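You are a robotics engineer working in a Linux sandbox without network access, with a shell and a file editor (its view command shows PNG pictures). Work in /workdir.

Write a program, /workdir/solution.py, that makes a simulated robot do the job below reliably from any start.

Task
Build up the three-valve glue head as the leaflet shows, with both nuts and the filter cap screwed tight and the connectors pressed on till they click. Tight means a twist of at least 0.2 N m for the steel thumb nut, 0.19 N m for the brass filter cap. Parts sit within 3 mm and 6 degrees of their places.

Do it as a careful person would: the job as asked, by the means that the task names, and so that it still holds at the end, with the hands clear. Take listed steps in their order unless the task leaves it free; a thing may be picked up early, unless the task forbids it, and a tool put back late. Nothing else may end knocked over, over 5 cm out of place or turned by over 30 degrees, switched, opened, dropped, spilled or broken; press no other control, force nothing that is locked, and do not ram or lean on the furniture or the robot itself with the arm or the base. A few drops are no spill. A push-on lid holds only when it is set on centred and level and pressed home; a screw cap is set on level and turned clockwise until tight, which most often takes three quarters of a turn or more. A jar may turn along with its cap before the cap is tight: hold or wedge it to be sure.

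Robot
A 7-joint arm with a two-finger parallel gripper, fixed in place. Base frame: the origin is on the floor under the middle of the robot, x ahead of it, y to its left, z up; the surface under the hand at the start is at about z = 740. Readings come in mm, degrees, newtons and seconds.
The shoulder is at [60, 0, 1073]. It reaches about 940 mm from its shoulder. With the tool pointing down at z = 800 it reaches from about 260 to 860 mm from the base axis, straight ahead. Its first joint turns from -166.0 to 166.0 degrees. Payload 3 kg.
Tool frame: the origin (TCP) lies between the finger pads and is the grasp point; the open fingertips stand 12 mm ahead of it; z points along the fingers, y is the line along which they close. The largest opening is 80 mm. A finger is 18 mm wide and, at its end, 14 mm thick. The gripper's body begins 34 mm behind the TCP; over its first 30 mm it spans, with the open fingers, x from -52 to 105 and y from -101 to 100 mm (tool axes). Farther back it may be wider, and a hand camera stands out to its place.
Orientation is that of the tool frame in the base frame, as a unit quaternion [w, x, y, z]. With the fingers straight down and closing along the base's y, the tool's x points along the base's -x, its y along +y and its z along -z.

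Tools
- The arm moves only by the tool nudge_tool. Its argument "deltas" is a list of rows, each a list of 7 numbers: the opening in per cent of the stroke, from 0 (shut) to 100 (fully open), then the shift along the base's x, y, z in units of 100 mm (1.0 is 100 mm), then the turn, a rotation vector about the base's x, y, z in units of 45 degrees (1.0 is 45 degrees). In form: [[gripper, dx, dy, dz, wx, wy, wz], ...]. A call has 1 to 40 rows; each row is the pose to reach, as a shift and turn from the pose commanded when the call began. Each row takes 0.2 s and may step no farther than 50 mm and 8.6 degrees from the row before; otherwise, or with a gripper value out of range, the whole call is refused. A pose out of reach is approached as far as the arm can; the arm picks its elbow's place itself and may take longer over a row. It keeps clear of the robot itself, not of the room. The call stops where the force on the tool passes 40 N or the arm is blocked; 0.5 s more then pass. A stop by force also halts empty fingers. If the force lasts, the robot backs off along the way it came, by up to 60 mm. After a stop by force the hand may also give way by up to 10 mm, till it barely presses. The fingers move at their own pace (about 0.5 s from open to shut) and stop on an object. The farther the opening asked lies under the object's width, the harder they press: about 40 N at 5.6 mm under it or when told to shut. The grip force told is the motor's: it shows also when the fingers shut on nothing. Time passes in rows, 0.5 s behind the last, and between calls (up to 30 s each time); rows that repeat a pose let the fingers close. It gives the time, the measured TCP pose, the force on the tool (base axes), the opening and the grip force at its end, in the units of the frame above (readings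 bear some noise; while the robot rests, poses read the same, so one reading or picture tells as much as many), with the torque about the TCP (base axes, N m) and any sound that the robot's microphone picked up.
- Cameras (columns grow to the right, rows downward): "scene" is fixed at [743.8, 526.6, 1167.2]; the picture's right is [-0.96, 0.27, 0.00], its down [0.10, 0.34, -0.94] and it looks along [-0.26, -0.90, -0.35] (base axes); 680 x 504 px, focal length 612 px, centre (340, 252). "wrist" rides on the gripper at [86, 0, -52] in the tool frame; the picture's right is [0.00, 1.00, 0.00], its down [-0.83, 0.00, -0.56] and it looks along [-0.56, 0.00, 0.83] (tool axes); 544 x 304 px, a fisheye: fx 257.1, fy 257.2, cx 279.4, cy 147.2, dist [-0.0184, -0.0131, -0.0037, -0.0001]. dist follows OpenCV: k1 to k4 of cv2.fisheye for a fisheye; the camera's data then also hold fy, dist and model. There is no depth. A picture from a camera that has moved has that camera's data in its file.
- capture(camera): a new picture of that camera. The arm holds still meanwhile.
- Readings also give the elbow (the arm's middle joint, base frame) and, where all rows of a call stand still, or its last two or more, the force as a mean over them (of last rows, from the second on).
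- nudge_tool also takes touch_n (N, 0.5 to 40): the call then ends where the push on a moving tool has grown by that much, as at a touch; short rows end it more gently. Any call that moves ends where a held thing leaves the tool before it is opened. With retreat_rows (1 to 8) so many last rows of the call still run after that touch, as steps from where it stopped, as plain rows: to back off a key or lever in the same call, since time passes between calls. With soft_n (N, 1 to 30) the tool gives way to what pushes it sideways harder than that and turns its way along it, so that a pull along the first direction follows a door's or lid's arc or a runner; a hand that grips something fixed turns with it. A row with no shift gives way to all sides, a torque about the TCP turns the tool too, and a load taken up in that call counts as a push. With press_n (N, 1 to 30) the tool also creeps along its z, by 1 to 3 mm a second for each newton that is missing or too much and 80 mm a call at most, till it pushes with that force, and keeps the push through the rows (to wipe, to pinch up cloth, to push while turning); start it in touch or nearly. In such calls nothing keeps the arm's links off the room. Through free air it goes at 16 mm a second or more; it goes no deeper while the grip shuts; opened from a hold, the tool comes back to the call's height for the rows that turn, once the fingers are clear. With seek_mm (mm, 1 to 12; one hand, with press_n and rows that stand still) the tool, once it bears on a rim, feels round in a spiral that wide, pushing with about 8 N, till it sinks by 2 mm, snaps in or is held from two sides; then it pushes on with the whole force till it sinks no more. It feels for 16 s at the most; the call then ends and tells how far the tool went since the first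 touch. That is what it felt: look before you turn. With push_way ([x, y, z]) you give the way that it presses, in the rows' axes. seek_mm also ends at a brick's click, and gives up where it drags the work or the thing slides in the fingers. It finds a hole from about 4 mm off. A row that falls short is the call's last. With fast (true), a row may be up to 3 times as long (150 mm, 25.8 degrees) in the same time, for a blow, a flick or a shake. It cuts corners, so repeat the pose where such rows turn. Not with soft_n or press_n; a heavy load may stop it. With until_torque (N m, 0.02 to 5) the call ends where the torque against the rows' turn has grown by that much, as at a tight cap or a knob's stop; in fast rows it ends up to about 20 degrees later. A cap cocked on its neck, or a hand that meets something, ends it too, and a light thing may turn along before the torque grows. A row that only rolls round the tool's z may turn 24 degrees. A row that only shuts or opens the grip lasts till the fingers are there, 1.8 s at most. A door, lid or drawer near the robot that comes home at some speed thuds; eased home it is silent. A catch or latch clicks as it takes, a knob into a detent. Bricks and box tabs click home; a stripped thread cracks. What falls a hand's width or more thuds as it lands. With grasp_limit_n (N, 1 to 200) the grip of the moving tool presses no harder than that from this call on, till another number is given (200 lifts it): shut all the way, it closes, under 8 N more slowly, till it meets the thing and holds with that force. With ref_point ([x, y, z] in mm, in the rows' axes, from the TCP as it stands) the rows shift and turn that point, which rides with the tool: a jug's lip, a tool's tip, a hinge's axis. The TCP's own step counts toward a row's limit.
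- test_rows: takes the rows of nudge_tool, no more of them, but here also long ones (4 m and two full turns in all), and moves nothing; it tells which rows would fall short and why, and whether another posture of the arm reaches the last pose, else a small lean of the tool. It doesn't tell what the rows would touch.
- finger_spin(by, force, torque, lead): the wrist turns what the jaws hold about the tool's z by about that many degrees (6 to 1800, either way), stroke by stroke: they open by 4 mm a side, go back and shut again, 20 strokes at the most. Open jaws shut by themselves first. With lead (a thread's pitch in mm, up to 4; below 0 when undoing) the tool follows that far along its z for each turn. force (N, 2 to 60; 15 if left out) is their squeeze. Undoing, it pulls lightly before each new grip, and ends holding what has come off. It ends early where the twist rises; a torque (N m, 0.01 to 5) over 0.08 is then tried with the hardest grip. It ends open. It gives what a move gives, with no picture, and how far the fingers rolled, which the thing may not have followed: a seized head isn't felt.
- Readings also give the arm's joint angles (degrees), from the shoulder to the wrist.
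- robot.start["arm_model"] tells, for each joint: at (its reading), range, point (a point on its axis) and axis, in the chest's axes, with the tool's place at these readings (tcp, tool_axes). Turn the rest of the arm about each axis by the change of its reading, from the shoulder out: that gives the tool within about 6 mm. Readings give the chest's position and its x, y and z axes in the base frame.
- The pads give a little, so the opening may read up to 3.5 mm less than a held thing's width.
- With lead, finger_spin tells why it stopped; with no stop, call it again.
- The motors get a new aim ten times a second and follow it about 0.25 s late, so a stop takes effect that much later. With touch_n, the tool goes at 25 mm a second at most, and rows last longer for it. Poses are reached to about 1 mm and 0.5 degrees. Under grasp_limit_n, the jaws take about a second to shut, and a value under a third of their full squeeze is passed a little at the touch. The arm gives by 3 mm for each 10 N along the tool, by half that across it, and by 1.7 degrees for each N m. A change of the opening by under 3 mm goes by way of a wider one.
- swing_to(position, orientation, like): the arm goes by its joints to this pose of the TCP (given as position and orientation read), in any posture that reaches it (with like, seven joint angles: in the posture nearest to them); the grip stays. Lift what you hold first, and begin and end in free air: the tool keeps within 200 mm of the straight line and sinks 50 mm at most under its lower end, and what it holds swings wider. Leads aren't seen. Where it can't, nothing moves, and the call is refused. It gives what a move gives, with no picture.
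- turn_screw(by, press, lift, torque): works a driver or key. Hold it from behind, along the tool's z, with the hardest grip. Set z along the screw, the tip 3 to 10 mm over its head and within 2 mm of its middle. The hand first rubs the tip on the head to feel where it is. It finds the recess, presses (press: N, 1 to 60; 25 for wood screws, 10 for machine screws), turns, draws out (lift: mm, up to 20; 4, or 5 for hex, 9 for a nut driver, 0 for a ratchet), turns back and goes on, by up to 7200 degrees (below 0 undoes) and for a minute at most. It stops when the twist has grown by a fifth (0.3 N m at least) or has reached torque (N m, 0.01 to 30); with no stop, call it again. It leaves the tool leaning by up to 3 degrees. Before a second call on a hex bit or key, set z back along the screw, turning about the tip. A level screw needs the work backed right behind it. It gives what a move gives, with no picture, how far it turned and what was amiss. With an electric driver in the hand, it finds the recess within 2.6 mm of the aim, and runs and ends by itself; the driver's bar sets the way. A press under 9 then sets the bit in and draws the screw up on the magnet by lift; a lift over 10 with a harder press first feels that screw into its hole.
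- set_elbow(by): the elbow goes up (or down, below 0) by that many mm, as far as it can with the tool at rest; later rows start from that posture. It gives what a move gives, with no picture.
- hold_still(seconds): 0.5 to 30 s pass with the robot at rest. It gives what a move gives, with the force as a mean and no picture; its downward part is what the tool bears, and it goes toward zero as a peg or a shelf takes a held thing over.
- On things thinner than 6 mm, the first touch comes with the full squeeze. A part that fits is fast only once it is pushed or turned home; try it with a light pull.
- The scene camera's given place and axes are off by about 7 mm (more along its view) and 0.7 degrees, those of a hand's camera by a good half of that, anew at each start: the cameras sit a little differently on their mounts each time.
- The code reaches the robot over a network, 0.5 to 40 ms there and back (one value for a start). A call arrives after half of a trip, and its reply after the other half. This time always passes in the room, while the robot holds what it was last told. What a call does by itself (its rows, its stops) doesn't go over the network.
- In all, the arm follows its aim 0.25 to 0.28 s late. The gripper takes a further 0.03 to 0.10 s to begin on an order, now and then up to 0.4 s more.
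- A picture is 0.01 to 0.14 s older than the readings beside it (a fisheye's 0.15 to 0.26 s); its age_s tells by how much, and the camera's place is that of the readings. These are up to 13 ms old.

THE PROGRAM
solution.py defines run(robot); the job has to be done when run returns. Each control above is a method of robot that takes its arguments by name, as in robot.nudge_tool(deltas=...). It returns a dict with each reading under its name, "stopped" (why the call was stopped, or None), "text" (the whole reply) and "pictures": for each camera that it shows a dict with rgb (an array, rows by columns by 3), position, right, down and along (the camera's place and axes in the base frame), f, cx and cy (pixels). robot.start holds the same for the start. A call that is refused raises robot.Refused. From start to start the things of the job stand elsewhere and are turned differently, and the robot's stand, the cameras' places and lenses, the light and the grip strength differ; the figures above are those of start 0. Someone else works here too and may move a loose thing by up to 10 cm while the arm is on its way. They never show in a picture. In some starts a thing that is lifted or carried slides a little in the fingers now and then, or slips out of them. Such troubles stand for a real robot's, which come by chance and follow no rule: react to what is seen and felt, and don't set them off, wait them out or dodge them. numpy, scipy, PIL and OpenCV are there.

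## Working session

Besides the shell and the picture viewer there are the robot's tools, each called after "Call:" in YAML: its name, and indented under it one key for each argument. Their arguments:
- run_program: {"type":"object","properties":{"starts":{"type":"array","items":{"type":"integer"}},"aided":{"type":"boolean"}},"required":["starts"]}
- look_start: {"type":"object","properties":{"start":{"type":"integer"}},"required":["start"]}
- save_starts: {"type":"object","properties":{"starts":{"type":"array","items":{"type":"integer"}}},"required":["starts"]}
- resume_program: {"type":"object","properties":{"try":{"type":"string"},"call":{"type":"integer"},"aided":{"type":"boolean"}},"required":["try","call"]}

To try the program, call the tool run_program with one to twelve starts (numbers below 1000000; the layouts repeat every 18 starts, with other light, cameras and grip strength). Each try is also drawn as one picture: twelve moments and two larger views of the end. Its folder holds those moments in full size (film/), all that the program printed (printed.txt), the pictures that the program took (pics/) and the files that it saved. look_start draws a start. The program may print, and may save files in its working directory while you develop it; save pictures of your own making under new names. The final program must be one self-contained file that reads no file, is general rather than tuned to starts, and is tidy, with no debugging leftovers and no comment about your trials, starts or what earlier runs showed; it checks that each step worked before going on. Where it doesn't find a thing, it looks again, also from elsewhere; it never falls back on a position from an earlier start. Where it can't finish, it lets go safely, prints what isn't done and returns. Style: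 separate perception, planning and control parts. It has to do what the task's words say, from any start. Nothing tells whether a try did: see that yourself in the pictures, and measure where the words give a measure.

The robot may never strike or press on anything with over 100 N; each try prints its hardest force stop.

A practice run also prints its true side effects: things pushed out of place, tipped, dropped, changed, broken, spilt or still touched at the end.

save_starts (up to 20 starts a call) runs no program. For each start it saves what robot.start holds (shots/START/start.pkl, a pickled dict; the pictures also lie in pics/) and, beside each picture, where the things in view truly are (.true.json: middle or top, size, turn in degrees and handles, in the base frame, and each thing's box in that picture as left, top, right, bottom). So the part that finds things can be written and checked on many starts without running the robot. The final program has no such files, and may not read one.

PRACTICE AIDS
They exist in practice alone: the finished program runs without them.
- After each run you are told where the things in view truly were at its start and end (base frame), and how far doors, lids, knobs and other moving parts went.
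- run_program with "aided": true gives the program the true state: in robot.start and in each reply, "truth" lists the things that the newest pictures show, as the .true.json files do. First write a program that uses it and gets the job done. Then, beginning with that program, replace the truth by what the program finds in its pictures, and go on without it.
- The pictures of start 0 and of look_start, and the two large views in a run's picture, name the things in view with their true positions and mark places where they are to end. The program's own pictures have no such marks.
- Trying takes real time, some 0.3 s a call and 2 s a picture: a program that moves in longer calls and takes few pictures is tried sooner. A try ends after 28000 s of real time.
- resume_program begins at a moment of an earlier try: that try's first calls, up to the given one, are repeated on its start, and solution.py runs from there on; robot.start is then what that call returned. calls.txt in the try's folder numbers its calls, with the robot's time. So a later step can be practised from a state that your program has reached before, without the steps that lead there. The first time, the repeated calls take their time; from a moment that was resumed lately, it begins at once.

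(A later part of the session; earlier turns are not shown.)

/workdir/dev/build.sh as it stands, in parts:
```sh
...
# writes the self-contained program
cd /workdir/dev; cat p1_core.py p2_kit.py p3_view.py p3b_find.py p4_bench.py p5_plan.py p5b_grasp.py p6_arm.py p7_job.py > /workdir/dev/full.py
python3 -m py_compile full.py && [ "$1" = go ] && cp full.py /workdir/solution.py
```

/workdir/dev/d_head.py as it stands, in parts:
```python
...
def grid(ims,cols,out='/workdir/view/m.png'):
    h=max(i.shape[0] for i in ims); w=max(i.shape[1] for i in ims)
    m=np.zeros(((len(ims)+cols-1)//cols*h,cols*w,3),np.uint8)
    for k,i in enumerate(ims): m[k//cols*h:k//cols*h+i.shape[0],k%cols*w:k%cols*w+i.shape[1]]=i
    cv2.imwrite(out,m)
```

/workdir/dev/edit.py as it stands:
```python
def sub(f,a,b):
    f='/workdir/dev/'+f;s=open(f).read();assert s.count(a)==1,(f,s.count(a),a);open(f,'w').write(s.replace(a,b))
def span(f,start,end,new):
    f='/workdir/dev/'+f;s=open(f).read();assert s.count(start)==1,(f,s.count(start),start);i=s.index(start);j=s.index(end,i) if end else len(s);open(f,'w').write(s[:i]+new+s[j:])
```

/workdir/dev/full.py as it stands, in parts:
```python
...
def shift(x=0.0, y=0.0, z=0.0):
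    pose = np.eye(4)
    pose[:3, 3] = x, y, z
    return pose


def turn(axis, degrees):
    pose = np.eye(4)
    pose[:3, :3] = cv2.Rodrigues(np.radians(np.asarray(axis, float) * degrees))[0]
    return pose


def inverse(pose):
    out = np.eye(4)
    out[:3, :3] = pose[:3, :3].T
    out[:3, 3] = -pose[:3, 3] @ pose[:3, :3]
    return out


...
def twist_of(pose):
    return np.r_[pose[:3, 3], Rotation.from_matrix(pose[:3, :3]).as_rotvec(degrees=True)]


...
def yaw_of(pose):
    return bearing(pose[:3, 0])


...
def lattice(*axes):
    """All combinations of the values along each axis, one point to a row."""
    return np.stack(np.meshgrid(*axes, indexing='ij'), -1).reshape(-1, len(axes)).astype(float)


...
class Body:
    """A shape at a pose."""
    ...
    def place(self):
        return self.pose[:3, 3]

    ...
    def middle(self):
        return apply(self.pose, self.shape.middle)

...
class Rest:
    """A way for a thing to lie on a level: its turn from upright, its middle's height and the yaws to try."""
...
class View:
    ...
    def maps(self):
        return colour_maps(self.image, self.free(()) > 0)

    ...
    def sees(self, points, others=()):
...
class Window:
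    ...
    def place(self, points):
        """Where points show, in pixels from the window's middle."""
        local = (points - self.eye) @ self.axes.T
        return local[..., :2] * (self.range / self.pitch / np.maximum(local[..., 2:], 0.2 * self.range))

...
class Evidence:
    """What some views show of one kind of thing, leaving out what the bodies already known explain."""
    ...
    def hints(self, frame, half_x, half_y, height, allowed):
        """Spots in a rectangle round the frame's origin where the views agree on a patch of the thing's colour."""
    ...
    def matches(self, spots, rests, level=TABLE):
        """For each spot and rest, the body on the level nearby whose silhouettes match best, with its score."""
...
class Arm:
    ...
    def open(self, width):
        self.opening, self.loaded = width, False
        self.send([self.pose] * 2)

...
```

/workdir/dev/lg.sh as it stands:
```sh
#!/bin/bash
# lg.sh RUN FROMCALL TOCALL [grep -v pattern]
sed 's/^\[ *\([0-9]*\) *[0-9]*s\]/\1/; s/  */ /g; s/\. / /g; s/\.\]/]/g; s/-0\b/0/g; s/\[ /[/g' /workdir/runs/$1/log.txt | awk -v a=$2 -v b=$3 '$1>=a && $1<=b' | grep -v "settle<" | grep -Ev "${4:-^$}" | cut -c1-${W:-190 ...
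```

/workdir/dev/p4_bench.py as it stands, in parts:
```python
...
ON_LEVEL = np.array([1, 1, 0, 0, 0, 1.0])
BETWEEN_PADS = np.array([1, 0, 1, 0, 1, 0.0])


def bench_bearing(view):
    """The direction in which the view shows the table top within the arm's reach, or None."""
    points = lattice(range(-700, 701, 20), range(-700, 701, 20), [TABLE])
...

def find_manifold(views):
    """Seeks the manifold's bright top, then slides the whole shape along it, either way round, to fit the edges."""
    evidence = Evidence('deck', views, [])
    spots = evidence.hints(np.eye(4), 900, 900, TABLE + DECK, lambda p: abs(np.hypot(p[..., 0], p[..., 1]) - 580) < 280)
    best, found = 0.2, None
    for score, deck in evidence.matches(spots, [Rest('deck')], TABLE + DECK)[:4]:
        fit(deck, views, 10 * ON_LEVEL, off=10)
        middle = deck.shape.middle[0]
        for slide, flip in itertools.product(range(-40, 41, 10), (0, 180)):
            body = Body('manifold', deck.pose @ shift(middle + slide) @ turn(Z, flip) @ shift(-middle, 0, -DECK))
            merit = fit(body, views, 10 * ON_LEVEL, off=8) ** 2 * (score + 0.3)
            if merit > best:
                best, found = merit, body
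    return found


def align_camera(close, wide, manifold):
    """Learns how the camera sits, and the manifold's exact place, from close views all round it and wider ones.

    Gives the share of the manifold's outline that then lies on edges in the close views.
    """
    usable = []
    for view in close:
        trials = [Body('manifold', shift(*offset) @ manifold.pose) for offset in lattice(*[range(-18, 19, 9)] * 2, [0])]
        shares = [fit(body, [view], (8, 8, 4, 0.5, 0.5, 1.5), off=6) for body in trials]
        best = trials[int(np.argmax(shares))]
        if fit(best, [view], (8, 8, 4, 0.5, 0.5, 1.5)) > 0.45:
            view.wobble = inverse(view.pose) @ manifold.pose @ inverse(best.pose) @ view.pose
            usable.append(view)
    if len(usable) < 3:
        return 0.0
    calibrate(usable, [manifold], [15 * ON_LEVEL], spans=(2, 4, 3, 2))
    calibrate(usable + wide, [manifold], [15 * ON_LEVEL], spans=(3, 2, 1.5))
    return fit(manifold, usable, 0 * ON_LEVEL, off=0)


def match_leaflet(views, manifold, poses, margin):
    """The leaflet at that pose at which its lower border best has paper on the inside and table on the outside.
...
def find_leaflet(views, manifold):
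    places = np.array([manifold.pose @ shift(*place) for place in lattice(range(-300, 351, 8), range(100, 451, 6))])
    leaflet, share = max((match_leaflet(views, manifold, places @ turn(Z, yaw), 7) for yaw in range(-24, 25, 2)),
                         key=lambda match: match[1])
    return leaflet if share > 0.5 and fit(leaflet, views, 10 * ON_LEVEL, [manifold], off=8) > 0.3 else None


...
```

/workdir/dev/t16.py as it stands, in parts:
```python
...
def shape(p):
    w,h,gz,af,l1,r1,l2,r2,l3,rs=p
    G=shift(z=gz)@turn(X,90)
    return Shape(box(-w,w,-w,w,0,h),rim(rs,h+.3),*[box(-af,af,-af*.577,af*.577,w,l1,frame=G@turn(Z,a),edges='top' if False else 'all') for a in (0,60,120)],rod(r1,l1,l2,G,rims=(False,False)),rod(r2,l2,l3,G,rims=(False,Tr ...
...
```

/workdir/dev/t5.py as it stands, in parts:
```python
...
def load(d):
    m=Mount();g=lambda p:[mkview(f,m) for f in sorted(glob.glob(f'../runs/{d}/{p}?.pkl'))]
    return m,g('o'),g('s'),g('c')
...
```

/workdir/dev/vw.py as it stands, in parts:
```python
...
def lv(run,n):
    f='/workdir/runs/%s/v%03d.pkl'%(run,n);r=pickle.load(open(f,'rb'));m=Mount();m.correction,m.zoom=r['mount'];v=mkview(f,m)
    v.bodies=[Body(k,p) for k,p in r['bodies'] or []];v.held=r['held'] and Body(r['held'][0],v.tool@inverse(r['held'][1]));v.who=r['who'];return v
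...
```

Call:
run_program:
  starts: [36,38,39,40,42,44,45,47]
  aided: true

```text
start 36: the program ran to its end; ended at 30 s after 12 calls; force stops 0; side effects: none; picture: runs/032_start36/film.png
truly, at the start (base frame, mm): small blue seal middle [692.0, -70.0, 744.0], turned 132.0 degrees; plunger needle middle [780.0, -203.0, 769.0], turned -127.0 degrees; core tube middle [529.0, -101.0, 766.0], turned 118.0 degrees; black valve coil middle [258.0, -564.0, 757.0], turned 138.0 degrees; small blue seal middle [612.0, -310.0, 744.0], turned -180.0 degrees; plunger needle middle [752.0, -239.0, 769.0], turned -127.0 degrees; core tube middle [684.0, -208.0, 766.0], turned 31.0 degrees; black valve coil middle [283.0, -696.0, 757.0], turned 52.0 degrees; small blue seal middle [742.0, -37.0, 744.0], turned 156.0 degrees; plunger needle middle [725.0, -274.0, 769.0], turned -127.0 degrees; core tube middle [422.0, -202.0, 766.0], turned -174.0 degrees; black valve coil middle [100.0, -513.0, 757.0], turned 112.0 degrees; red clamp bar middle [615.0, -411.0, 745.0], turned -141.0 degrees; short filter screen middle [409.0, -290.0, 763.0], turned -26.0 degrees; grey connector middle [443.0, -589.0, 752.0], turned 120.0 degrees; grey connector middle [207.0, -543.0, 752.0], turned -24.0 degrees
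truly, at the end (base frame, mm): small blue seal middle [692.0, -70.0, 744.0], turned 132.0 degrees; plunger needle middle [780.0, -203.0, 769.0], turned -127.0 degrees; core tube middle [529.0, -101.0, 766.0], turned 118.0 degrees; black valve coil middle [258.0, -564.0, 757.0], turned 138.0 degrees; small blue seal middle [612.0, -310.0, 744.0], turned -180.0 degrees; plunger needle middle [752.0, -239.0, 769.0], turned -127.0 degrees; core tube middle [684.0, -208.0, 766.0], turned 31.0 degrees; black valve coil middle [283.0, -696.0, 757.0], turned 52.0 degrees; small blue seal middle [742.0, -37.0, 744.0], turned 156.0 degrees; plunger needle middle [725.0, -274.0, 769.0], turned -127.0 degrees; core tube middle [422.0, -202.0, 766.0], turned -174.0 degrees; black valve coil middle [100.0, -513.0, 757.0], turned 112.0 degrees; red clamp bar middle [615.0, -411.0, 745.0], turned -141.0 degrees; short filter screen middle [409.0, -290.0, 763.0], turned -26.0 degrees; grey connector middle [443.0, -589.0, 752.0], turned 120.0 degrees; grey connector middle [207.0, -543.0, 752.0], turned -24.0 degrees
Giving up: the manifold with its leaflet was not found.
Not fitted: seal 1, seal 2, seal 3, plunger needle 1, plunger needle 2, plunger needle 3, core tube 1, core tube 2, core tube 3, valve coil 1, valve coil 2, valve coil 3, clamp bar, thumb nut 1, thumb nut 2, connector 1, connector 2, connector 3, filter screen, filter cap.

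start 38: the program ran to its end; ended at 1366 s after 955 calls; force stops 0; side effects: none; picture: runs/032_start38/film.png
truly, at the start (base frame, mm): small blue seal middle [729.0, 417.0, 744.0], turned -8.0 degrees; plunger needle middle [637.0, 403.0, 769.0], turned -120.0 degrees; core tube middle [458.0, 211.0, 766.0], turned -20.0 degrees; black valve coil middle [412.0, -105.0, 757.0], turned 156.0 degrees; small blue seal middle [477.0, 441.0, 744.0], turned -133.0 degrees; plunger needle middle [614.0, 364.0, 769.0], turned -120.0 degrees; core tube middle [661.0, 480.0, 766.0], turned 26.0 degrees; black valve coil middle [511.0, -22.0, 757.0], turned -40.0 degrees; small blue seal middle [738.0, 285.0, 744.0], turned 162.0 degrees; plunger needle middle [591.0, 325.0, 769.0], turned -120.0 degrees; core tube middle [733.0, 359.0, 766.0], turned 43.0 degrees; black valve coil middle [734.0, -277.0, 757.0], turned 44.0 degrees; red clamp bar middle [724.0, 157.0, 745.0], turned -33.0 degrees; short filter screen middle [742.0, -116.0, 763.0], turned -98.0 degrees; grey connector middle [468.0, 111.0, 752.0], turned -164.0 degrees; grey connector middle [795.0, -185.0, 752.0], turned 7.0 degrees
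truly, at the end (base frame, mm): black valve coil middle [578.0, 177.0, 827.0], turned -90.0 degrees; black valve coil middle [578.0, 47.0, 827.0], turned -90.0 degrees; small blue seal middle [590.0, 177.0, 800.0], turned 172.0 degrees; core tube middle [591.0, 177.0, 829.0], turned 32.0 degrees; black valve coil middle [577.0, 113.0, 827.0], turned -91.0 degrees; red clamp bar middle [590.0, 112.0, 849.0], turned -91.0 degrees; grey connector middle [554.0, 47.0, 832.0], turned -90.0 degrees; grey connector middle [554.0, 114.0, 832.0], turned -91.0 degrees; grey connector middle [555.0, 177.0, 832.0], turned -90.0 degrees; steel thumb nut middle [590.0, 80.0, 861.0], turned -175.0 degrees; steel thumb nut middle [590.0, 145.0, 861.0], turned 138.0 degrees; brass filter cap middle [590.0, -20.0, 817.0], turned -153.0 degrees; leaflet middle [926.0, 72.0, 873.0], turned -92.0 degrees
core tube 1: the part slipped out of the fingers
valve coil 2: the part slipped out of the fingers
The glue head is built up.

start 39: the program ran to its end; ended at 1451 s after 978 calls; force stops 0; side effects: none; picture: runs/032_start39/film.png
truly, at the start (base frame, mm): small blue seal middle [236.0, 649.0, 744.0], turned 38.0 degrees; plunger needle middle [306.0, 813.0, 769.0], turned -62.0 degrees; core tube middle [408.0, 812.0, 766.0], turned -66.0 degrees; black valve coil middle [591.0, 173.0, 757.0], turned -130.0 degrees; small blue seal middle [180.0, 762.0, 744.0], turned -70.0 degrees; plunger needle middle [327.0, 773.0, 769.0], turned -62.0 degrees; core tube middle [508.0, 748.0, 766.0], turned -157.0 degrees; black valve coil middle [843.0, 404.0, 757.0], turned -110.0 degrees; small blue seal middle [41.0, 706.0, 744.0], turned 78.0 degrees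; plunger needle middle [348.0, 733.0, 769.0], turned -62.0 degrees; core tube middle [520.0, 572.0, 766.0], turned 172.0 degrees; black valve coil middle [768.0, 275.0, 757.0], turned 141.0 degrees; red clamp bar middle [545.0, 622.0, 745.0], turned -44.0 degrees; short filter screen middle [267.0, 685.0, 763.0], turned 150.0 degrees; grey connector middle [289.0, 517.0, 752.0], turned -108.0 degrees; grey connector middle [457.0, 410.0, 752.0], turned -9.0 degrees
truly, at the end (base frame, mm): core tube middle [454.0, 521.0, 829.0], turned 69.0 degrees; black valve coil middle [353.0, 605.0, 827.0], turned -45.0 degrees; black valve coil middle [446.0, 512.0, 827.0], turned -45.0 degrees; small blue seal middle [362.0, 613.0, 800.0], turned 58.0 degrees; core tube middle [362.0, 613.0, 829.0], turned -173.0 degrees; black valve coil middle [399.0, 557.0, 827.0], turned -44.0 degrees; red clamp bar middle [410.0, 567.0, 849.0], turned -45.0 degrees; grey connector middle [430.0, 496.0, 832.0], turned -45.0 degrees; grey connector middle [337.0, 588.0, 832.0], turned -45.0 degrees; grey connector middle [383.0, 541.0, 832.0], turned -44.0 degrees; steel thumb nut middle [386.0, 590.0, 861.0], turned -61.0 degrees; steel thumb nut middle [432.0, 544.0, 861.0], turned 81.0 degrees; brass filter cap middle [502.0, 474.0, 817.0], turned 74.0 degrees; leaflet middle [677.0, 780.0, 873.0], turned -43.0 degrees; needle holder middle [327.0, 773.0, 754.0], turned -62.0 degrees
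seal 2: the part slipped out of the fingers
core tube 2: it is not to be seen where it was
core tube 2: the part slipped out of the fingers
valve coil 3: the part slipped out of the fingers
The glue head is built up.

start 40: the program ran to its end; ended at 1223 s after 846 calls; force stops 0; side effects: none; picture: runs/032_start40/film.png
truly, at the start (base frame, mm): small blue seal middle [640.0, 128.0, 744.0], turned 25.0 degrees; plunger needle middle [706.0, 356.0, 769.0], turned -91.0 degrees; core tube middle [588.0, 464.0, 766.0], turned 175.0 degrees; black valve coil middle [557.0, -370.0, 757.0], turned -42.0 degrees; small blue seal middle [400.0, 224.0, 744.0], turned 98.0 degrees; plunger needle middle [706.0, 311.0, 769.0], turned -91.0 degrees; core tube middle [510.0, 173.0, 766.0], turned -68.0 degrees; black valve coil middle [573.0, -202.0, 757.0], turned 91.0 degrees; small blue seal middle [633.0, 275.0, 744.0], turned 116.0 degrees; plunger needle middle [705.0, 266.0, 769.0], turned -91.0 degrees; core tube middle [449.0, 412.0, 766.0], turned -62.0 degrees; black valve coil middle [419.0, 0.0, 757.0], turned -81.0 degrees; red clamp bar middle [721.0, 93.0, 745.0], turned -119.0 degrees; short filter screen middle [618.0, -110.0, 763.0], turned -167.0 degrees; grey connector middle [751.0, -161.0, 752.0], turned -145.0 degrees; grey connector middle [788.0, -319.0, 752.0], turned 89.0 degrees
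truly, at the end (base frame, mm): black valve coil middle [577.0, 48.0, 827.0], turned -90.0 degrees; small blue seal middle [591.0, 177.0, 800.0], turned 118.0 degrees; core tube middle [590.0, 47.0, 829.0], turned -49.0 degrees; black valve coil middle [578.0, 111.0, 827.0], turned -90.0 degrees; core tube middle [590.0, 176.0, 829.0], turned -91.0 degrees; black valve coil middle [577.0, 176.0, 827.0], turned -89.0 degrees; red clamp bar middle [590.0, 111.0, 849.0], turned -90.0 degrees; grey connector middle [555.0, 111.0, 832.0], turned -90.0 degrees; grey connector middle [554.0, 176.0, 832.0], turned -90.0 degrees; grey connector middle [554.0, 48.0, 832.0], turned -91.0 degrees; steel thumb nut middle [590.0, 79.0, 861.0], turned -29.0 degrees; steel thumb nut middle [590.0, 144.0, 861.0], turned -170.0 degrees; brass filter cap middle [590.0, -20.0, 817.0], turned -79.0 degrees; leaflet middle [918.0, 95.0, 873.0], turned -93.0 degrees; needle holder middle [706.0, 311.0, 754.0], turned -91.0 degrees
The glue head is built up.

start 42: the program ran to its end; ended at 1259 s after 884 calls; force stops 0; side effects: none; picture: runs/032_start42/film.png
truly, at the start (base frame, mm): small blue seal middle [477.0, 323.0, 744.0], turned -19.0 degrees; plunger needle middle [737.0, 390.0, 769.0], turned -99.0 degrees; core tube middle [424.0, 55.0, 766.0], turned 25.0 degrees; black valve coil middle [467.0, -380.0, 757.0], turned 128.0 degrees; small blue seal middle [439.0, 135.0, 744.0], turned -52.0 degrees; plunger needle middle [729.0, 345.0, 769.0], turned -99.0 degrees; core tube middle [642.0, 250.0, 766.0], turned 162.0 degrees; black valve coil middle [693.0, -237.0, 757.0], turned 0.0 degrees; small blue seal middle [595.0, 357.0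, 744.0], turned -38.0 degrees; plunger needle middle [722.0, 301.0, 769.0], turned -99.0 degrees; core tube middle [792.0, 299.0, 766.0], turned -110.0 degrees; black valve coil middle [553.0, -124.0, 757.0], turned -85.0 degrees; red clamp bar middle [742.0, 135.0, 745.0], turned -86.0 degrees; short filter screen middle [490.0, 97.0, 763.0], turned -155.0 degrees; grey connector middle [708.0, -39.0, 752.0], turned 104.0 degrees; grey connector middle [464.0, -150.0, 752.0], turned -51.0 degrees
truly, at the end (base frame, mm): black valve coil middle [577.0, 111.0, 827.0], turned -90.0 degrees; core tube middle [590.0, 177.0, 829.0], turned 155.0 degrees; black valve coil middle [577.0, 47.0, 827.0], turned -90.0 degrees; small blue seal middle [590.0, 177.0, 800.0], turned -40.0 degrees; core tube middle [590.0, 47.0, 829.0], turned -104.0 degrees; black valve coil middle [577.0, 177.0, 827.0], turned -88.0 degrees; red clamp bar middle [590.0, 112.0, 849.0], turned -90.0 degrees; grey connector middle [554.0, 47.0, 832.0], turned -90.0 degrees; grey connector middle [554.0, 176.0, 832.0], turned -88.0 degrees; grey connector middle [554.0, 111.0, 832.0], turned -90.0 degrees; steel thumb nut middle [590.0, 80.0, 861.0], turned -20.0 degrees; steel thumb nut middle [590.0, 145.0, 861.0], turned -85.0 degrees; brass filter cap middle [590.0, -20.0, 817.0], turned -72.0 degrees; leaflet middle [917.0, -13.0, 873.0], turned -86.0 degrees
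connector 1: it is not to be seen where it was
filter screen: the part slipped out of the fingers
The glue head is built up.

start 44: the program ran to its end; ended at 1346 s after 924 calls; force stops 0; side effects: none; picture: runs/032_start44/film.png
truly, at the start (base frame, mm): small blue seal middle [517.0, -94.0, 744.0], turned -5.0 degrees; plunger needle middle [644.0, 253.0, 769.0], turned -101.0 degrees; core tube middle [879.0, 229.0, 766.0], turned -170.0 degrees; black valve coil middle [488.0, -254.0, 757.0], turned 62.0 degrees; small blue seal middle [556.0, 156.0, 744.0], turned 113.0 degrees; plunger needle middle [635.0, 208.0, 769.0], turned -101.0 degrees; core tube middle [762.0, -10.0, 766.0], turned 33.0 degrees; black valve coil middle [774.0, -326.0, 757.0], turned -76.0 degrees; small blue seal middle [441.0, 236.0, 744.0], turned 116.0 degrees; plunger needle middle [627.0, 164.0, 769.0], turned -101.0 degrees; core tube middle [356.0, 47.0, 766.0], turned -2.0 degrees; black valve coil middle [573.0, -385.0, 757.0], turned 144.0 degrees; red clamp bar middle [722.0, 113.0, 745.0], turned -92.0 degrees; short filter screen middle [561.0, -280.0, 763.0], turned 25.0 degrees; grey connector middle [638.0, -416.0, 752.0], turned -63.0 degrees; grey connector middle [827.0, -390.0, 752.0], turned -92.0 degrees
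truly, at the end (base frame, mm): core tube middle [590.0, -103.0, 829.0], turned -5.0 degrees; black valve coil middle [577.0, -37.0, 827.0], turned -90.0 degrees; core tube middle [590.0, 27.0, 829.0], turned 33.0 degrees; black valve coil middle [577.0, -104.0, 827.0], turned -89.0 degrees; small blue seal middle [590.0, 27.0, 800.0], turned 124.0 degrees; black valve coil middle [577.0, 26.0, 827.0], turned -89.0 degrees; red clamp bar middle [590.0, -38.0, 849.0], turned -89.0 degrees; grey connector middle [554.0, 26.0, 832.0], turned -89.0 degrees; grey connector middle [554.0, -104.0, 832.0], turned -89.0 degrees; grey connector middle [554.0, -37.0, 832.0], turned -91.0 degrees; steel thumb nut middle [590.0, -5.0, 861.0], turned -67.0 degrees; steel thumb nut middle [590.0, -70.0, 861.0], turned -145.0 degrees; brass filter cap middle [590.0, -170.0, 817.0], turned -25.0 degrees; leaflet middle [912.0, -25.0, 873.0], turned -90.0 degrees
valve coil 1: it has slid in the fingers
valve coil 1: the part slipped out of the fingers
valve coil 3: the part slipped out of the fingers
connector 3: it stands otherwise than it seemed from afar
The glue head is built up.

start 45: the program ran to its end; ended at 1319 s after 933 calls; force stops 0; side effects: none; picture: runs/032_start45/film.png
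truly, at the start (base frame, mm): small blue seal middle [426.0, 292.0, 744.0], turned 148.0 degrees; plunger needle middle [588.0, 329.0, 769.0], turned -82.0 degrees; core tube middle [663.0, 78.0, 766.0], turned -101.0 degrees; black valve coil middle [378.0, -81.0, 757.0], turned -129.0 degrees; small blue seal middle [695.0, 373.0, 744.0], turned -151.0 degrees; plunger needle middle [594.0, 284.0, 769.0], turned -82.0 degrees; core tube middle [485.0, 209.0, 766.0], turned -103.0 degrees; black valve coil middle [475.0, -138.0, 757.0], turned -90.0 degrees; small blue seal middle [445.0, 54.0, 744.0], turned 180.0 degrees; plunger needle middle [601.0, 240.0, 769.0], turned -82.0 degrees; core tube middle [703.0, 294.0, 766.0], turned 77.0 degrees; black valve coil middle [605.0, -230.0, 757.0], turned 69.0 degrees; red clamp bar middle [710.0, -108.0, 745.0], turned 83.0 degrees; short filter screen middle [542.0, -46.0, 763.0], turned 160.0 degrees; grey connector middle [656.0, -95.0, 752.0], turned 90.0 degrees; grey connector middle [417.0, -264.0, 752.0], turned -55.0 degrees
truly, at the end (base frame, mm): small blue seal middle [590.0, 77.0, 800.0], turned 155.0 degrees; black valve coil middle [577.0, 76.0, 827.0], turned -90.0 degrees; black valve coil middle [577.0, -53.0, 827.0], turned -90.0 degrees; core tube middle [590.0, 76.0, 829.0], turned 62.0 degrees; black valve coil middle [577.0, 12.0, 827.0], turned -90.0 degrees; red clamp bar middle [590.0, 11.0, 849.0], turned 89.0 degrees; grey connector middle [554.0, -52.0, 832.0], turned -90.0 degrees; grey connector middle [554.0, 12.0, 832.0], turned -90.0 degrees; grey connector middle [554.0, 76.0, 832.0], turned -90.0 degrees; steel thumb nut middle [590.0, 45.0, 861.0], turned -55.0 degrees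; steel thumb nut middle [590.0, -20.0, 861.0], turned 26.0 degrees; brass filter cap middle [590.0, -120.0, 817.0], turned -117.0 degrees; leaflet middle [874.0, -84.0, 873.0], turned -85.0 degrees
thumb nut 1: the fingers closed to 0.0 mm
filter screen: it has slid in the fingers
The glue head is built up.

start 47: the program ran to its end; ended at 1489 s after 1045 calls; force stops 0; side effects: none; picture: runs/032_start47/film.png
truly, at the start (base frame, mm): small blue seal middle [897.0, 131.0, 744.0], turned 98.0 degrees; plunger needle middle [622.0, 232.0, 769.0], turned -113.0 degrees; core tube middle [744.0, 36.0, 766.0], turned 74.0 degrees; black valve coil middle [361.0, -352.0, 757.0], turned -89.0 degrees; small blue seal middle [419.0, 137.0, 744.0], turned -132.0 degrees; plunger needle middle [605.0, 190.0, 769.0], turned -113.0 degrees; core tube middle [717.0, -83.0, 766.0], turned 179.0 degrees; black valve coil middle [469.0, -254.0, 757.0], turned -91.0 degrees; small blue seal middle [780.0, 112.0, 744.0], turned 134.0 degrees; plunger needle middle [587.0, 149.0, 769.0], turned -113.0 degrees; core tube middle [500.0, -191.0, 766.0], turned -82.0 degrees; black valve coil middle [626.0, -580.0, 757.0], turned -129.0 degrees; red clamp bar middle [708.0, 225.0, 745.0], turned 111.0 degrees; short filter screen middle [489.0, -72.0, 763.0], turned 151.0 degrees; grey connector middle [646.0, 73.0, 752.0], turned 180.0 degrees; grey connector middle [743.0, -184.0, 752.0], turned 56.0 degrees
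truly, at the end (base frame, mm): small blue seal middle [590.0, -153.0, 800.0], turned -87.0 degrees; black valve coil middle [576.0, -23.0, 827.0], turned -90.0 degrees; small blue seal middle [589.0, -88.0, 800.0], turned -150.0 degrees; core tube middle [589.0, -23.0, 829.0], turned -176.0 degrees; black valve coil middle [576.0, -88.0, 827.0], turned -91.0 degrees; small blue seal middle [589.0, -23.0, 800.0], turned 144.0 degrees; black valve coil middle [576.0, -154.0, 827.0], turned -89.0 degrees; red clamp bar middle [590.0, -88.0, 849.0], turned 90.0 degrees; grey connector middle [553.0, -154.0, 832.0], turned -89.0 degrees; grey connector middle [553.0, -88.0, 832.0], turned -91.0 degrees; grey connector middle [552.0, -23.0, 832.0], turned -90.0 degrees; steel thumb nut middle [590.0, -55.0, 861.0], turned -68.0 degrees; steel thumb nut middle [590.0, -120.0, 861.0], turned -114.0 degrees; brass filter cap middle [590.0, -220.0, 817.0], turned 109.0 degrees; leaflet middle [924.0, -129.0, 873.0], turned -91.0 degrees
seal 2: the part slipped out of the fingers
valve coil 1: it does not sit right
valve coil 2: the part slipped out of the fingers
clamp bar: it does not go onto its seat
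thumb nut 2: it has slid in the fingers
connector 1: it has slid in the fingers
The glue head is built up.
```

```bash
cd /workdir/dev; cat > t53.py <<'E'
__name__='x';exec(open('vw.py').read())
V=[lv('032_start36',n) for n in range(1,7)]
ims=[]
for v in V: ims.append(v.image.astype(np.uint8)[:,:,::-1])
for v in V[:3]: ims.append(np.dstack([v.maps['blue']*0+v.maps['thing'],v.maps['table'],v.maps['white']]))
grid(ims,3)
for k in (2,4,6):
    views=V[:k];evidence=Evidence('deck',views,[])
    spots=evidence.hints(np.eye(4),900,900,TABLE+DECK,lambda p: abs(np.hypot(p[...,0],p[...,1])-580)<280)
    M=evidence.matches(spots,[Rest('deck')],TABLE+DECK)
    print(k,len(spots),[(round(s,2),np.round(b.middle)) for s,b in M[:5]])
    m=find_manifold(views);print(m and (np.round(m.place),yaw_of(m.pose)))
    if m:
        places = np.array([m.pose @ shift(*place) for place in lattice(range(-300, 351, 8), range(100, 451, 6))])
        leaflet, share = max((match_leaflet(views, m, places @ turn(Z, yaw), 7) for yaw in range(-24, 25, 2)),key=lambda match: match[1])
        print(share,np.round(leaflet.middle),yaw_of(leaflet.pose),fit(leaflet, views, 10 * ON_LEVEL, [m], off=8))
print([(t['name'],np.round(t['centre'])) for t in V[1].truth if t['name'][:4] in('leaf','mani')])
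E
python3 t53.py
```

```text
2 13 [(np.float64(0.72), array([ 469., -366.,  796.])), (np.float64(0.71), array([ 473., -363.,  796.])), (np.float64(0.68), array([ 471., -363.,  796.])), (np.float64(0.54), array([ 527., -584.,  796.])), (np.float64(0.53), array([   5., -342.,  796.]))]
None
4 11 [(np.float64(0.68), array([ 470., -359.,  796.])), (np.float64(0.67), array([ 473., -362.,  796.])), (np.float64(0.66), array([ 474., -361.,  796.])), (np.float64(0.55), array([ 515., -588.,  796.])), (np.float64(0.53), array([   5., -342.,  796.]))]
None
6 9 [(np.float64(0.66), array([ 465., -363.,  796.])), (np.float64(0.65), array([ 469., -359.,  796.])), (np.float64(0.63), array([ 465., -363.,  796.])), (np.float64(0.51), array([ 508., -594.,  796.])), (np.float64(0.4), array([ 723., -221.,  796.]))]
None
[]
```

View /workdir/view/m.png

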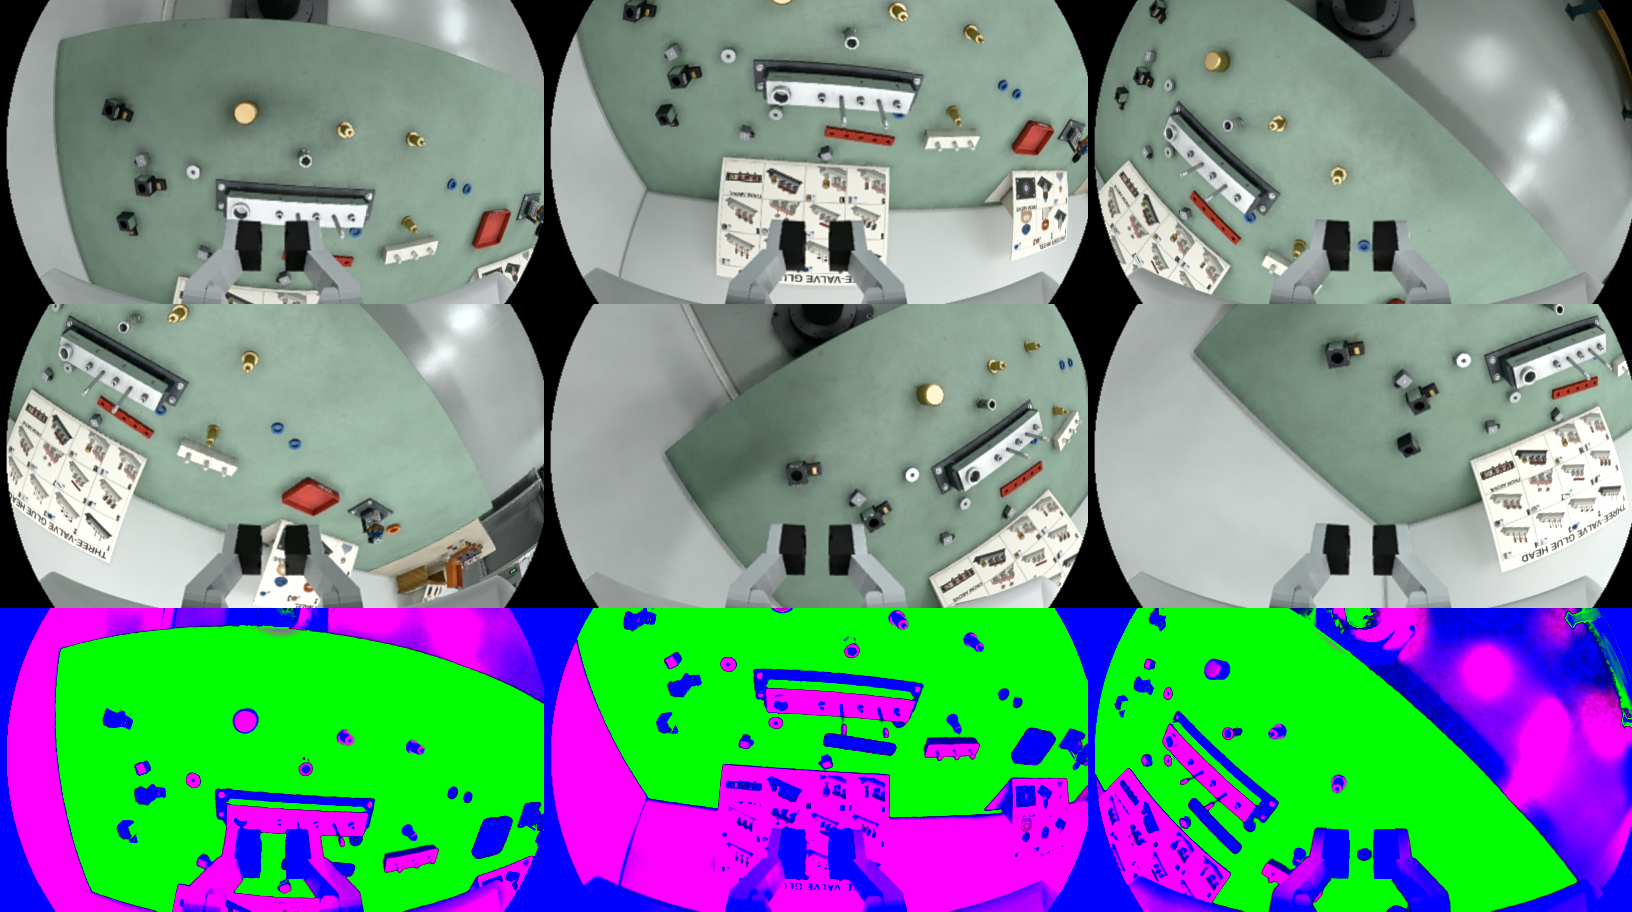

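```bash
cd /workdir/dev; cat > t54.py <<'E'
__name__='x';exec(open('vw.py').read())
def report(run):
    V=[lv(run,n) for n in range(1,3)]
    views=V;evidence=Evidence('deck',views,[])
    spots=evidence.hints(np.eye(4),900,900,TABLE+DECK,lambda p: abs(np.hypot(p[...,0],p[...,1])-580)<280)
    out=[]
    for score,deck in evidence.matches(spots,[Rest('deck')],TABLE+DECK)[:4]:
        fit(deck, views, 10 * ON_LEVEL, off=10);middle = deck.shape.middle[0];R=[]
        for slide, flip in itertools.product(range(-40, 41, 10), (0, 180)):
            body = Body('manifold', deck.pose @ shift(middle + slide) @ turn(Z, flip) @ shift(-middle, 0, -DECK))
            sh=fit(body, views, 10 * ON_LEVEL, off=8)
            each=[fit(Body('manifold',body.pose),[v],(8,8,4,.5,.5,1.5),off=6) for v in views]
            R.append((sh,np.mean(each),round(yaw_of(body.pose)/90),np.round(body.place[:2])))
        a=max(R,key=lambda r:r[0]);b=max(R,key=lambda r:r[1]);c=max((r for r in R if abs(r[2]-b[2])>1),key=lambda r:r[1])
        out.append('%.2f: %.2f %s| each %.2f %s other way %.2f'%(score,a[0],a[3],b[1],b[3],c[1]))
    print(run,out[0],'||',out[-1])
for run in sys.argv[1:]: report(run)
E
python3 t54.py 032_start36 032_start38 032_start39 032_start40 032_start42 032_start44 032_start45 032_start47 031_start1 031_start27 031_start33 031_start35 028_start29
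```

```text
032_start36 0.72: 0.39 [ 490. -344.]| each 0.75 [ 490. -344.] other way 0.63 || 0.54: 0.31 [ 528. -583.]| each 0.35 [ 573. -539.] other way 0.33
032_start38 0.69: 0.75 [591. 109.]| each 0.81 [591. 109.] other way 0.67 || 0.53: 0.33 [793.  -4.]| each 0.42 [793.  -4.] other way 0.39
032_start39 0.69: 0.76 [406. 573.]| each 0.78 [406. 573.] other way 0.65 || 0.52: 0.27 [356. 640.]| each 0.33 [364. 622.] other way 0.28
032_start40 0.73: 0.58 [589. 111.]| each 0.72 [589. 111.] other way 0.63 || 0.52: 0.40 [588.  46.]| each 0.52 [588.  46.] other way 0.46
032_start42 0.74: 0.52 [588. 112.]| each 0.84 [588. 112.] other way 0.68 || 0.60: 0.18 [242. 272.]| each 0.09 [242. 272.] other way 0.08
032_start44 0.72: 0.65 [581. -36.]| each 0.84 [581. -36.] other way 0.64 || 0.51: 0.36 [770. -91.]| each 0.35 [770. -91.] other way 0.33
032_start45 0.72: 0.65 [595.   8.]| each 0.81 [595.   8.] other way 0.64 || 0.68: 0.22 [247. 254.]| each 0.11 [247. 254.] other way 0.10
032_start47 0.73: 0.70 [580. -87.]| each 0.77 [580. -87.] other way 0.64 || 0.47: 0.32 [ 774. -185.]| each 0.32 [ 772. -269.] other way 0.30
031_start1 0.76: 0.71 [449. 463.]| each 0.80 [449. 463.] other way 0.59 || 0.55: 0.33 [654. 496.]| each 0.40 [654. 496.] other way 0.40
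031_start27 0.72: 0.78 [580.   5.]| each 0.81 [580.   5.] other way 0.65 || 0.49: 0.35 [ 737. -120.]| each 0.28 [ 749. -245.] other way 0.28
031_start33 0.75: 0.65 [585.  11.]| each 0.80 [585.  11.] other way 0.67 || 0.55: 0.33 [770. -70.]| each 0.34 [770. -70.] other way 0.34
031_start35 0.81: 0.63 [482. 427.]| each 0.75 [482. 427.] other way 0.62 || 0.49: 0.09 [ 563. -160.]| each 0.15 [ 563. -160.] other way 0.15
028_start29 0.75: 0.50 [584. -87.]| each 0.77 [584. -87.] other way 0.62 || 0.71: 0.51 [584. -87.]| each 0.77 [584. -87.] other way 0.62
```

```bash
cd /workdir/dev; cat > e4.py <<'E'
from edit import *
sub('p4_bench.py','''def find_manifold(views):''','''def rough_fit(body, views, others=()):
    """Fits the body to views whose camera is not yet aligned, and gives its share of edges in each view by itself."""
    fit(body, views, 10 * ON_LEVEL, others, off=8)
    shares = [fit(Body(body.kind, body.pose), [view], UNALIGNED, others, off=6)
              for view in views if view.sees(body.points).mean() > 0.3]
    return np.mean(shares) if shares else 0.0


def find_manifold(views):''')
sub('p4_bench.py','best, found = 0.2, None','best, found = 0.3, None')
sub('p4_bench.py','merit = fit(body, views, 10 * ON_LEVEL, off=8) ** 2 * (score + 0.3)','merit = rough_fit(body, views) ** 2 * (score + 0.3)')
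sub('p4_bench.py','fit(leaflet, views, 10 * ON_LEVEL, [manifold], off=8) > 0.3','rough_fit(leaflet, views, [manifold]) > 0.3')
sub('p4_bench.py','fit(body, [view], (8, 8, 4, 0.5, 0.5, 1.5), off=6) for body in trials]','fit(body, [view], UNALIGNED, off=6) for body in trials]')
sub('p4_bench.py','if fit(best, [view], (8, 8, 4, 0.5, 0.5, 1.5)) > 0.45','if fit(best, [view], UNALIGNED) > 0.45')
sub('p4_bench.py','''BETWEEN_PADS = np.array([1, 0, 1, 0, 1, 0.0])
''','''BETWEEN_PADS = np.array([1, 0, 1, 0, 1, 0.0])

# How far off a thing may seem to be as long as it is not known how the camera sits.
UNALIGNED = (8, 8, 4, 0.5, 0.5, 1.5)
''')
E
python3 e4.py; cat > t54.py <<'E'
__name__='x';exec(open('vw.py').read())
_rf=rough_fit;L=[]
def rough_fit(b,*a):
    r=_rf(b,*a);L.append((b.kind,r));return r
for run in sorted(os.listdir('/workdir/runs')):
    if run[:3] not in ('027','028','031','032'): continue
    V=[lv(run,n) for n in range(1,3)];L.clear();t=time.time()
    m=find_manifold(V);l=m and find_leaflet(V,m)
    cps=sorted(glob.glob('/workdir/runs/%s/cp*.pkl'%run))
    e=''
    if cps and l:
        r=pickle.load(open(cps[0],'rb'));e=(np.round(twist_of(inverse(r['man'])@m.pose)[[0,1,5]]),np.round(twist_of(inverse(r['leaf'])@l.pose)[[0,1,5]]))
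    print(run,'man %.2f'%max(r for k,r in L if k=='manifold'),'leaf',*['%.2f'%r for k,r in L if k=='leaflet'],*e,'%.0fs'%(time.time()-t),flush=True)
E
timeout 570 python3 t54.py
```

```text
027_start1 man 0.80 leaf 0.95 [ 2.  4. -0.] [ 5.  2. -1.] 9s
027_start2 man 0.83 leaf 0.89 [-1. -7.  0.] [-2. -4.  1.] 10s
027_start21 man 0.75 leaf 0.90 [-1.  0. -0.] [ 6.  2. -1.] 8s
027_start24 man 0.80 leaf 0.85 [-1. -2. -0.] [-1. -0.  1.] 9s
027_start26 man 0.82 leaf 0.94 [ 6. -3. -0.] [ 6. -2.  0.] 9s
027_start4 man 0.82 leaf 0.89 [8. 6. 0.] [ 3.  8. -2.] 8s
027_start5 man 0.81 leaf 0.89 [ 3. -6.  0.] [ 1. -9.  0.] 9s
027_start7 man 0.79 leaf 0.94 [4. 1. 0.] [ 6.  5. -0.] 8s
028_start1 man 0.81 leaf 0.94 [ 2.  4. -0.] [ 2. 10. -0.] 7s
028_start27 man 0.81 leaf 0.78 [ 7. -9.  0.] [ 10. -10.   0.] 9s
028_start28 man 0.82 leaf 0.95 [4. 1. 0.] [4. 6. 0.] 10s
028_start29 man 0.77 leaf 0.91 [-2. -5. -1.] [ 0.  0. -1.] 10s
028_start30 man 0.78 leaf 0.89 [ 4. -6.  0.] [ 4. -4.  0.] 10s
028_start31 man 0.80 leaf 0.87 10s
028_start32 man 0.79 leaf 0.66 [-2. -2. -0.] [ 4. -4. -0.] 11s
028_start33 man 0.81 leaf 0.64 [ 1. -5.  1.] [10. -4.  0.] 11s
028_start34 man 0.78 leaf 0.86 [0. 9. 0.] [-2. 18.  0.] 10s
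028_start35 man 0.75 leaf 0.92 [ 0.  3. -0.] [ 0. 10. -0.] 9s
028_start5 man 0.80 leaf 0.87 [ 3. -6.  0.] [-2. -8. -0.] 9s
028_start7 man 0.79 leaf 0.93 [4. 1. 0.] [4. 6. 0.] 8s
031_start1 man 0.80 leaf 0.93 [ 2.  4. -0.] [ 2. 10. -1.] 7s
031_start27 man 0.81 leaf 0.80 [ 7. -9. -0.] [ 10. -10.  -0.] 8s
031_start28 man 0.81 leaf 0.95 [4. 1. 0.] [4. 6. 0.] 11s
031_start30 man 0.78 leaf 0.89 [ 4. -6.  0.] [ 4. -4.  0.] 12s
031_start31 man 0.82 leaf 0.89 [ 8. -5. -0.] [12. -4. -1.] 12s
031_start33 man 0.80 leaf 0.67 [ 1. -5.  0.] [10. -4.  0.] 9s
031_start35 man 0.75 leaf 0.91 [ 1.  2. -0.] [ 2. 10. -0.] 8s
031_start7 man 0.78 leaf 0.95 [4. 1. 0.] [4. 6. 0.] 8s
032_start36 man 0.75 leaf 0.60 8s
032_start38 man 0.81 leaf 0.94 [ 3.  1. -1.] [ 4.  8. -1.] 8s
032_start39 man 0.78 leaf 0.91 [-6.  3.  0.] [-8.  6.  0.] 7s
032_start40 man 0.72 leaf 0.84 [ 0. -1. -0.] [ 0.  2. -1.] 8s
032_start42 man 0.84 leaf 0.95 [ 0. -2. -1.] [-2.  4. -1.] 12s
032_start44 man 0.84 leaf 0.89 [-2. -9. -0.] [-6. -4. -2.] 12s
032_start45 man 0.81 leaf 0.92 [ 4.  4. -0.] [ 6.  8. -1.] 9s
032_start47 man 0.77 leaf 0.73 [-0. -9. -0.] [  4. -10.   0.] 8s
```

```bash
cd /workdir/dev; grep TROUBLE ../runs/032_start4[457]/log.txt | cut -c9-120; n=$(grep "closed to" ../runs/032_start45/log.txt | sed 's/^\[ *\([0-9]*\).*/\1/'); W=170 ./lg.sh 032_start45 $((n-9)) $((n+22)) "follow|raise_elbow"
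```

```text
032_start44/log.txt:[ 274  494s] TROUBLE coil 0 it has slid in the fingers
032_start44/log.txt:[ 302  540s] TROUBLE coil 0 the part slipped out of the fingers
032_start44/log.txt:[ 377  625s] TROUBLE coil 2 the part slipped out of the fingers
032_start44/log.txt:[ 740 1202s] TROUBLE connector 2 it stands otherwise than it seemed from afar
032_start45/log.txt:[ 393  663s] TROUBLE nut 0 the fingers closed to 0.0 mm
032_start45/log.txt:[ 754 1211s] TROUBLE filter 0 it has slid in the fingers
032_start47/log.txt:[  95  300s] TROUBLE seal 1 the part slipped out of the fingers
032_start47/log.txt:[ 309  539s] TROUBLE coil 0 it does not sit right
032_start47/log.txt:[ 347  582s] TROUBLE coil 1 the part slipped out of the fingers
032_start47/log.txt:[ 452  748s] TROUBLE bar 0 it does not go onto its seat
032_start47/log.txt:[ 666 1115s] TROUBLE nut 1 it has slid in the fingers
032_start47/log.txt:[ 831 1270s] TROUBLE connector 0 it has slid in the fingers
384 move<rise<let_go<seat n5 p[70.3 -1.8 171.2] q3 27 q7 -102 F[1 0 0] Tz 0.04 w 31.9 g 0 t 565 
385 view v059 inspect<seat
385 refit on_seat<inspect<seat bar share 0.87 [0.1 0.1 0.2 0.3 0.2 -1.4] truth-seen [0.3 -1 0.1] tilt 0 dyaw 0
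385 CHECKPOINT nut 0
385 PLAN nut at [295 118 8] tilt 0: roll -44 lean 0 cant 0 op 42 c 0 -> roll -160 lean 0 cant 0 op 34 c 0 seat
388 open<take n2 p[294.2 116.6 67.4] q3 2 q7 -43 F[0 0 0] Tz 0.02 w 41.7 g 0 t 569 
389 view v060 take
389 confirm take nut [295 118 8] True 0.73(0.79) 
390 approach<take n6 p[295.1 118.5 22.2] q3 1 q7 -42 F[-1 0 -1] Tz 0.00 w 41.7 g 0 t 572 {'touch_n': 8} 
391 move<approach<take n3 p[294.8 118.5 17.3] q3 1 q7 -43 F[0 0 0] Tz 0.01 w 41.7 g 0 t 574 {'touch_n': 8} 
393 squeeze<take n2 p[295.5 117.6 16.4] q3 2 q7 -43 F[0 0 0] Tz 0.01 w 0.0 g 21 t 576 {'grasp_limit_n': 35.0} 
393 TROUBLE nut 0 the fingers closed to 0.0 mm
394 open<withdraw n2 p[295.5 117.6 16.4] q3 2 q7 -43 F[0 0 0] Tz 0.02 w 7.8 g 0 t 577 
395 move<rise<withdraw n13 p[295.5 117.6 189.8] q3 2 q7 -43 F[0 0 0] Tz 0.01 w 7.8 g 0 t 580 
395 CHECKPOINT nut 0
398 view v061 view<circle<examine<look_for<seek
401 view v062 view<circle<examine<look_for<seek
404 view v063 view<circle<examine<look_for<seek
404 confirm review<examine<look_ cap [446 144 21] True 0.97(0.78) 
404 confirm review<examine<look_ connector [364 6 12] True 0.58(0.72) 0.37(0.54) 0.37(0.53) 0.35(0.60) (no truth near)
404 confirm review<examine<look_ connector [107 65 12] True 0.79(0.84) 0.56(0.78) 0.39(0.61) 0.62(0.62) truth-seen [0.2 0.2 0.2] tilt 0 dyaw 0
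404 confirm review<examine<look_ connector [276 -172 12] True 0.79(0.92) 0.62(0.68) 0.40(0.71) 0.64(0.92) truth-seen [0.9 0.3 0.3] tilt 0 dyaw -1
404 confirm review<examine<look_ nut [329 -169 8] True 0.53(0.75) 
404 candidates nut [('0.63', array([283., 65., 8]), 0), ('0.38', array([280., 65., 13]), 90), ('0.34', array([281., 66., 11]), 50), ('0.32', array([286., 67., 13]), 90)]
404 PLAN nut at [283 65 8] tilt 0: roll -45 lean 0 cant 0 op 42 c 0 -> roll -160 lean 0 cant 0 op 34 c 0 seat
407 open<take n2 p[283.6 65.2 66.9] q3 -1 q7 -45 F[0 0 0] Tz 0.02 w 42.1 g 0 t 596 
408 view v064 take
408 confirm take nut [283 65 8] True 0.70(0.79) 
409 approach<take n6 p[284.3 63.8 22.4] q3 -1 q7 -45 F[0 1 0] Tz 0.01 w 42.1 g 0 t 599 {'touch_n': 8} 
410 move<approach<take n3 p[282.8 63.9 17.4] q3 0 q7 -45 F[0 -1 0] Tz 0.05 w 42.1 g 0 t 600 {'touch_n': 8} 
414 squeeze<take n2 p[282.3 64.5 17.4] q3 -1 q7 -45 F[0 0 0] Tz 0.01 w 26.3 g 26 t 604 {'grasp_limit_n': 35.0} 
415 move<rise<lift n3 p[283 62.9 27.9] q3 -1 q7 -45 F[-1 0 0] Tz 0.04 w 26.3 g 26 t 606 {'touch_n': 15} 
```

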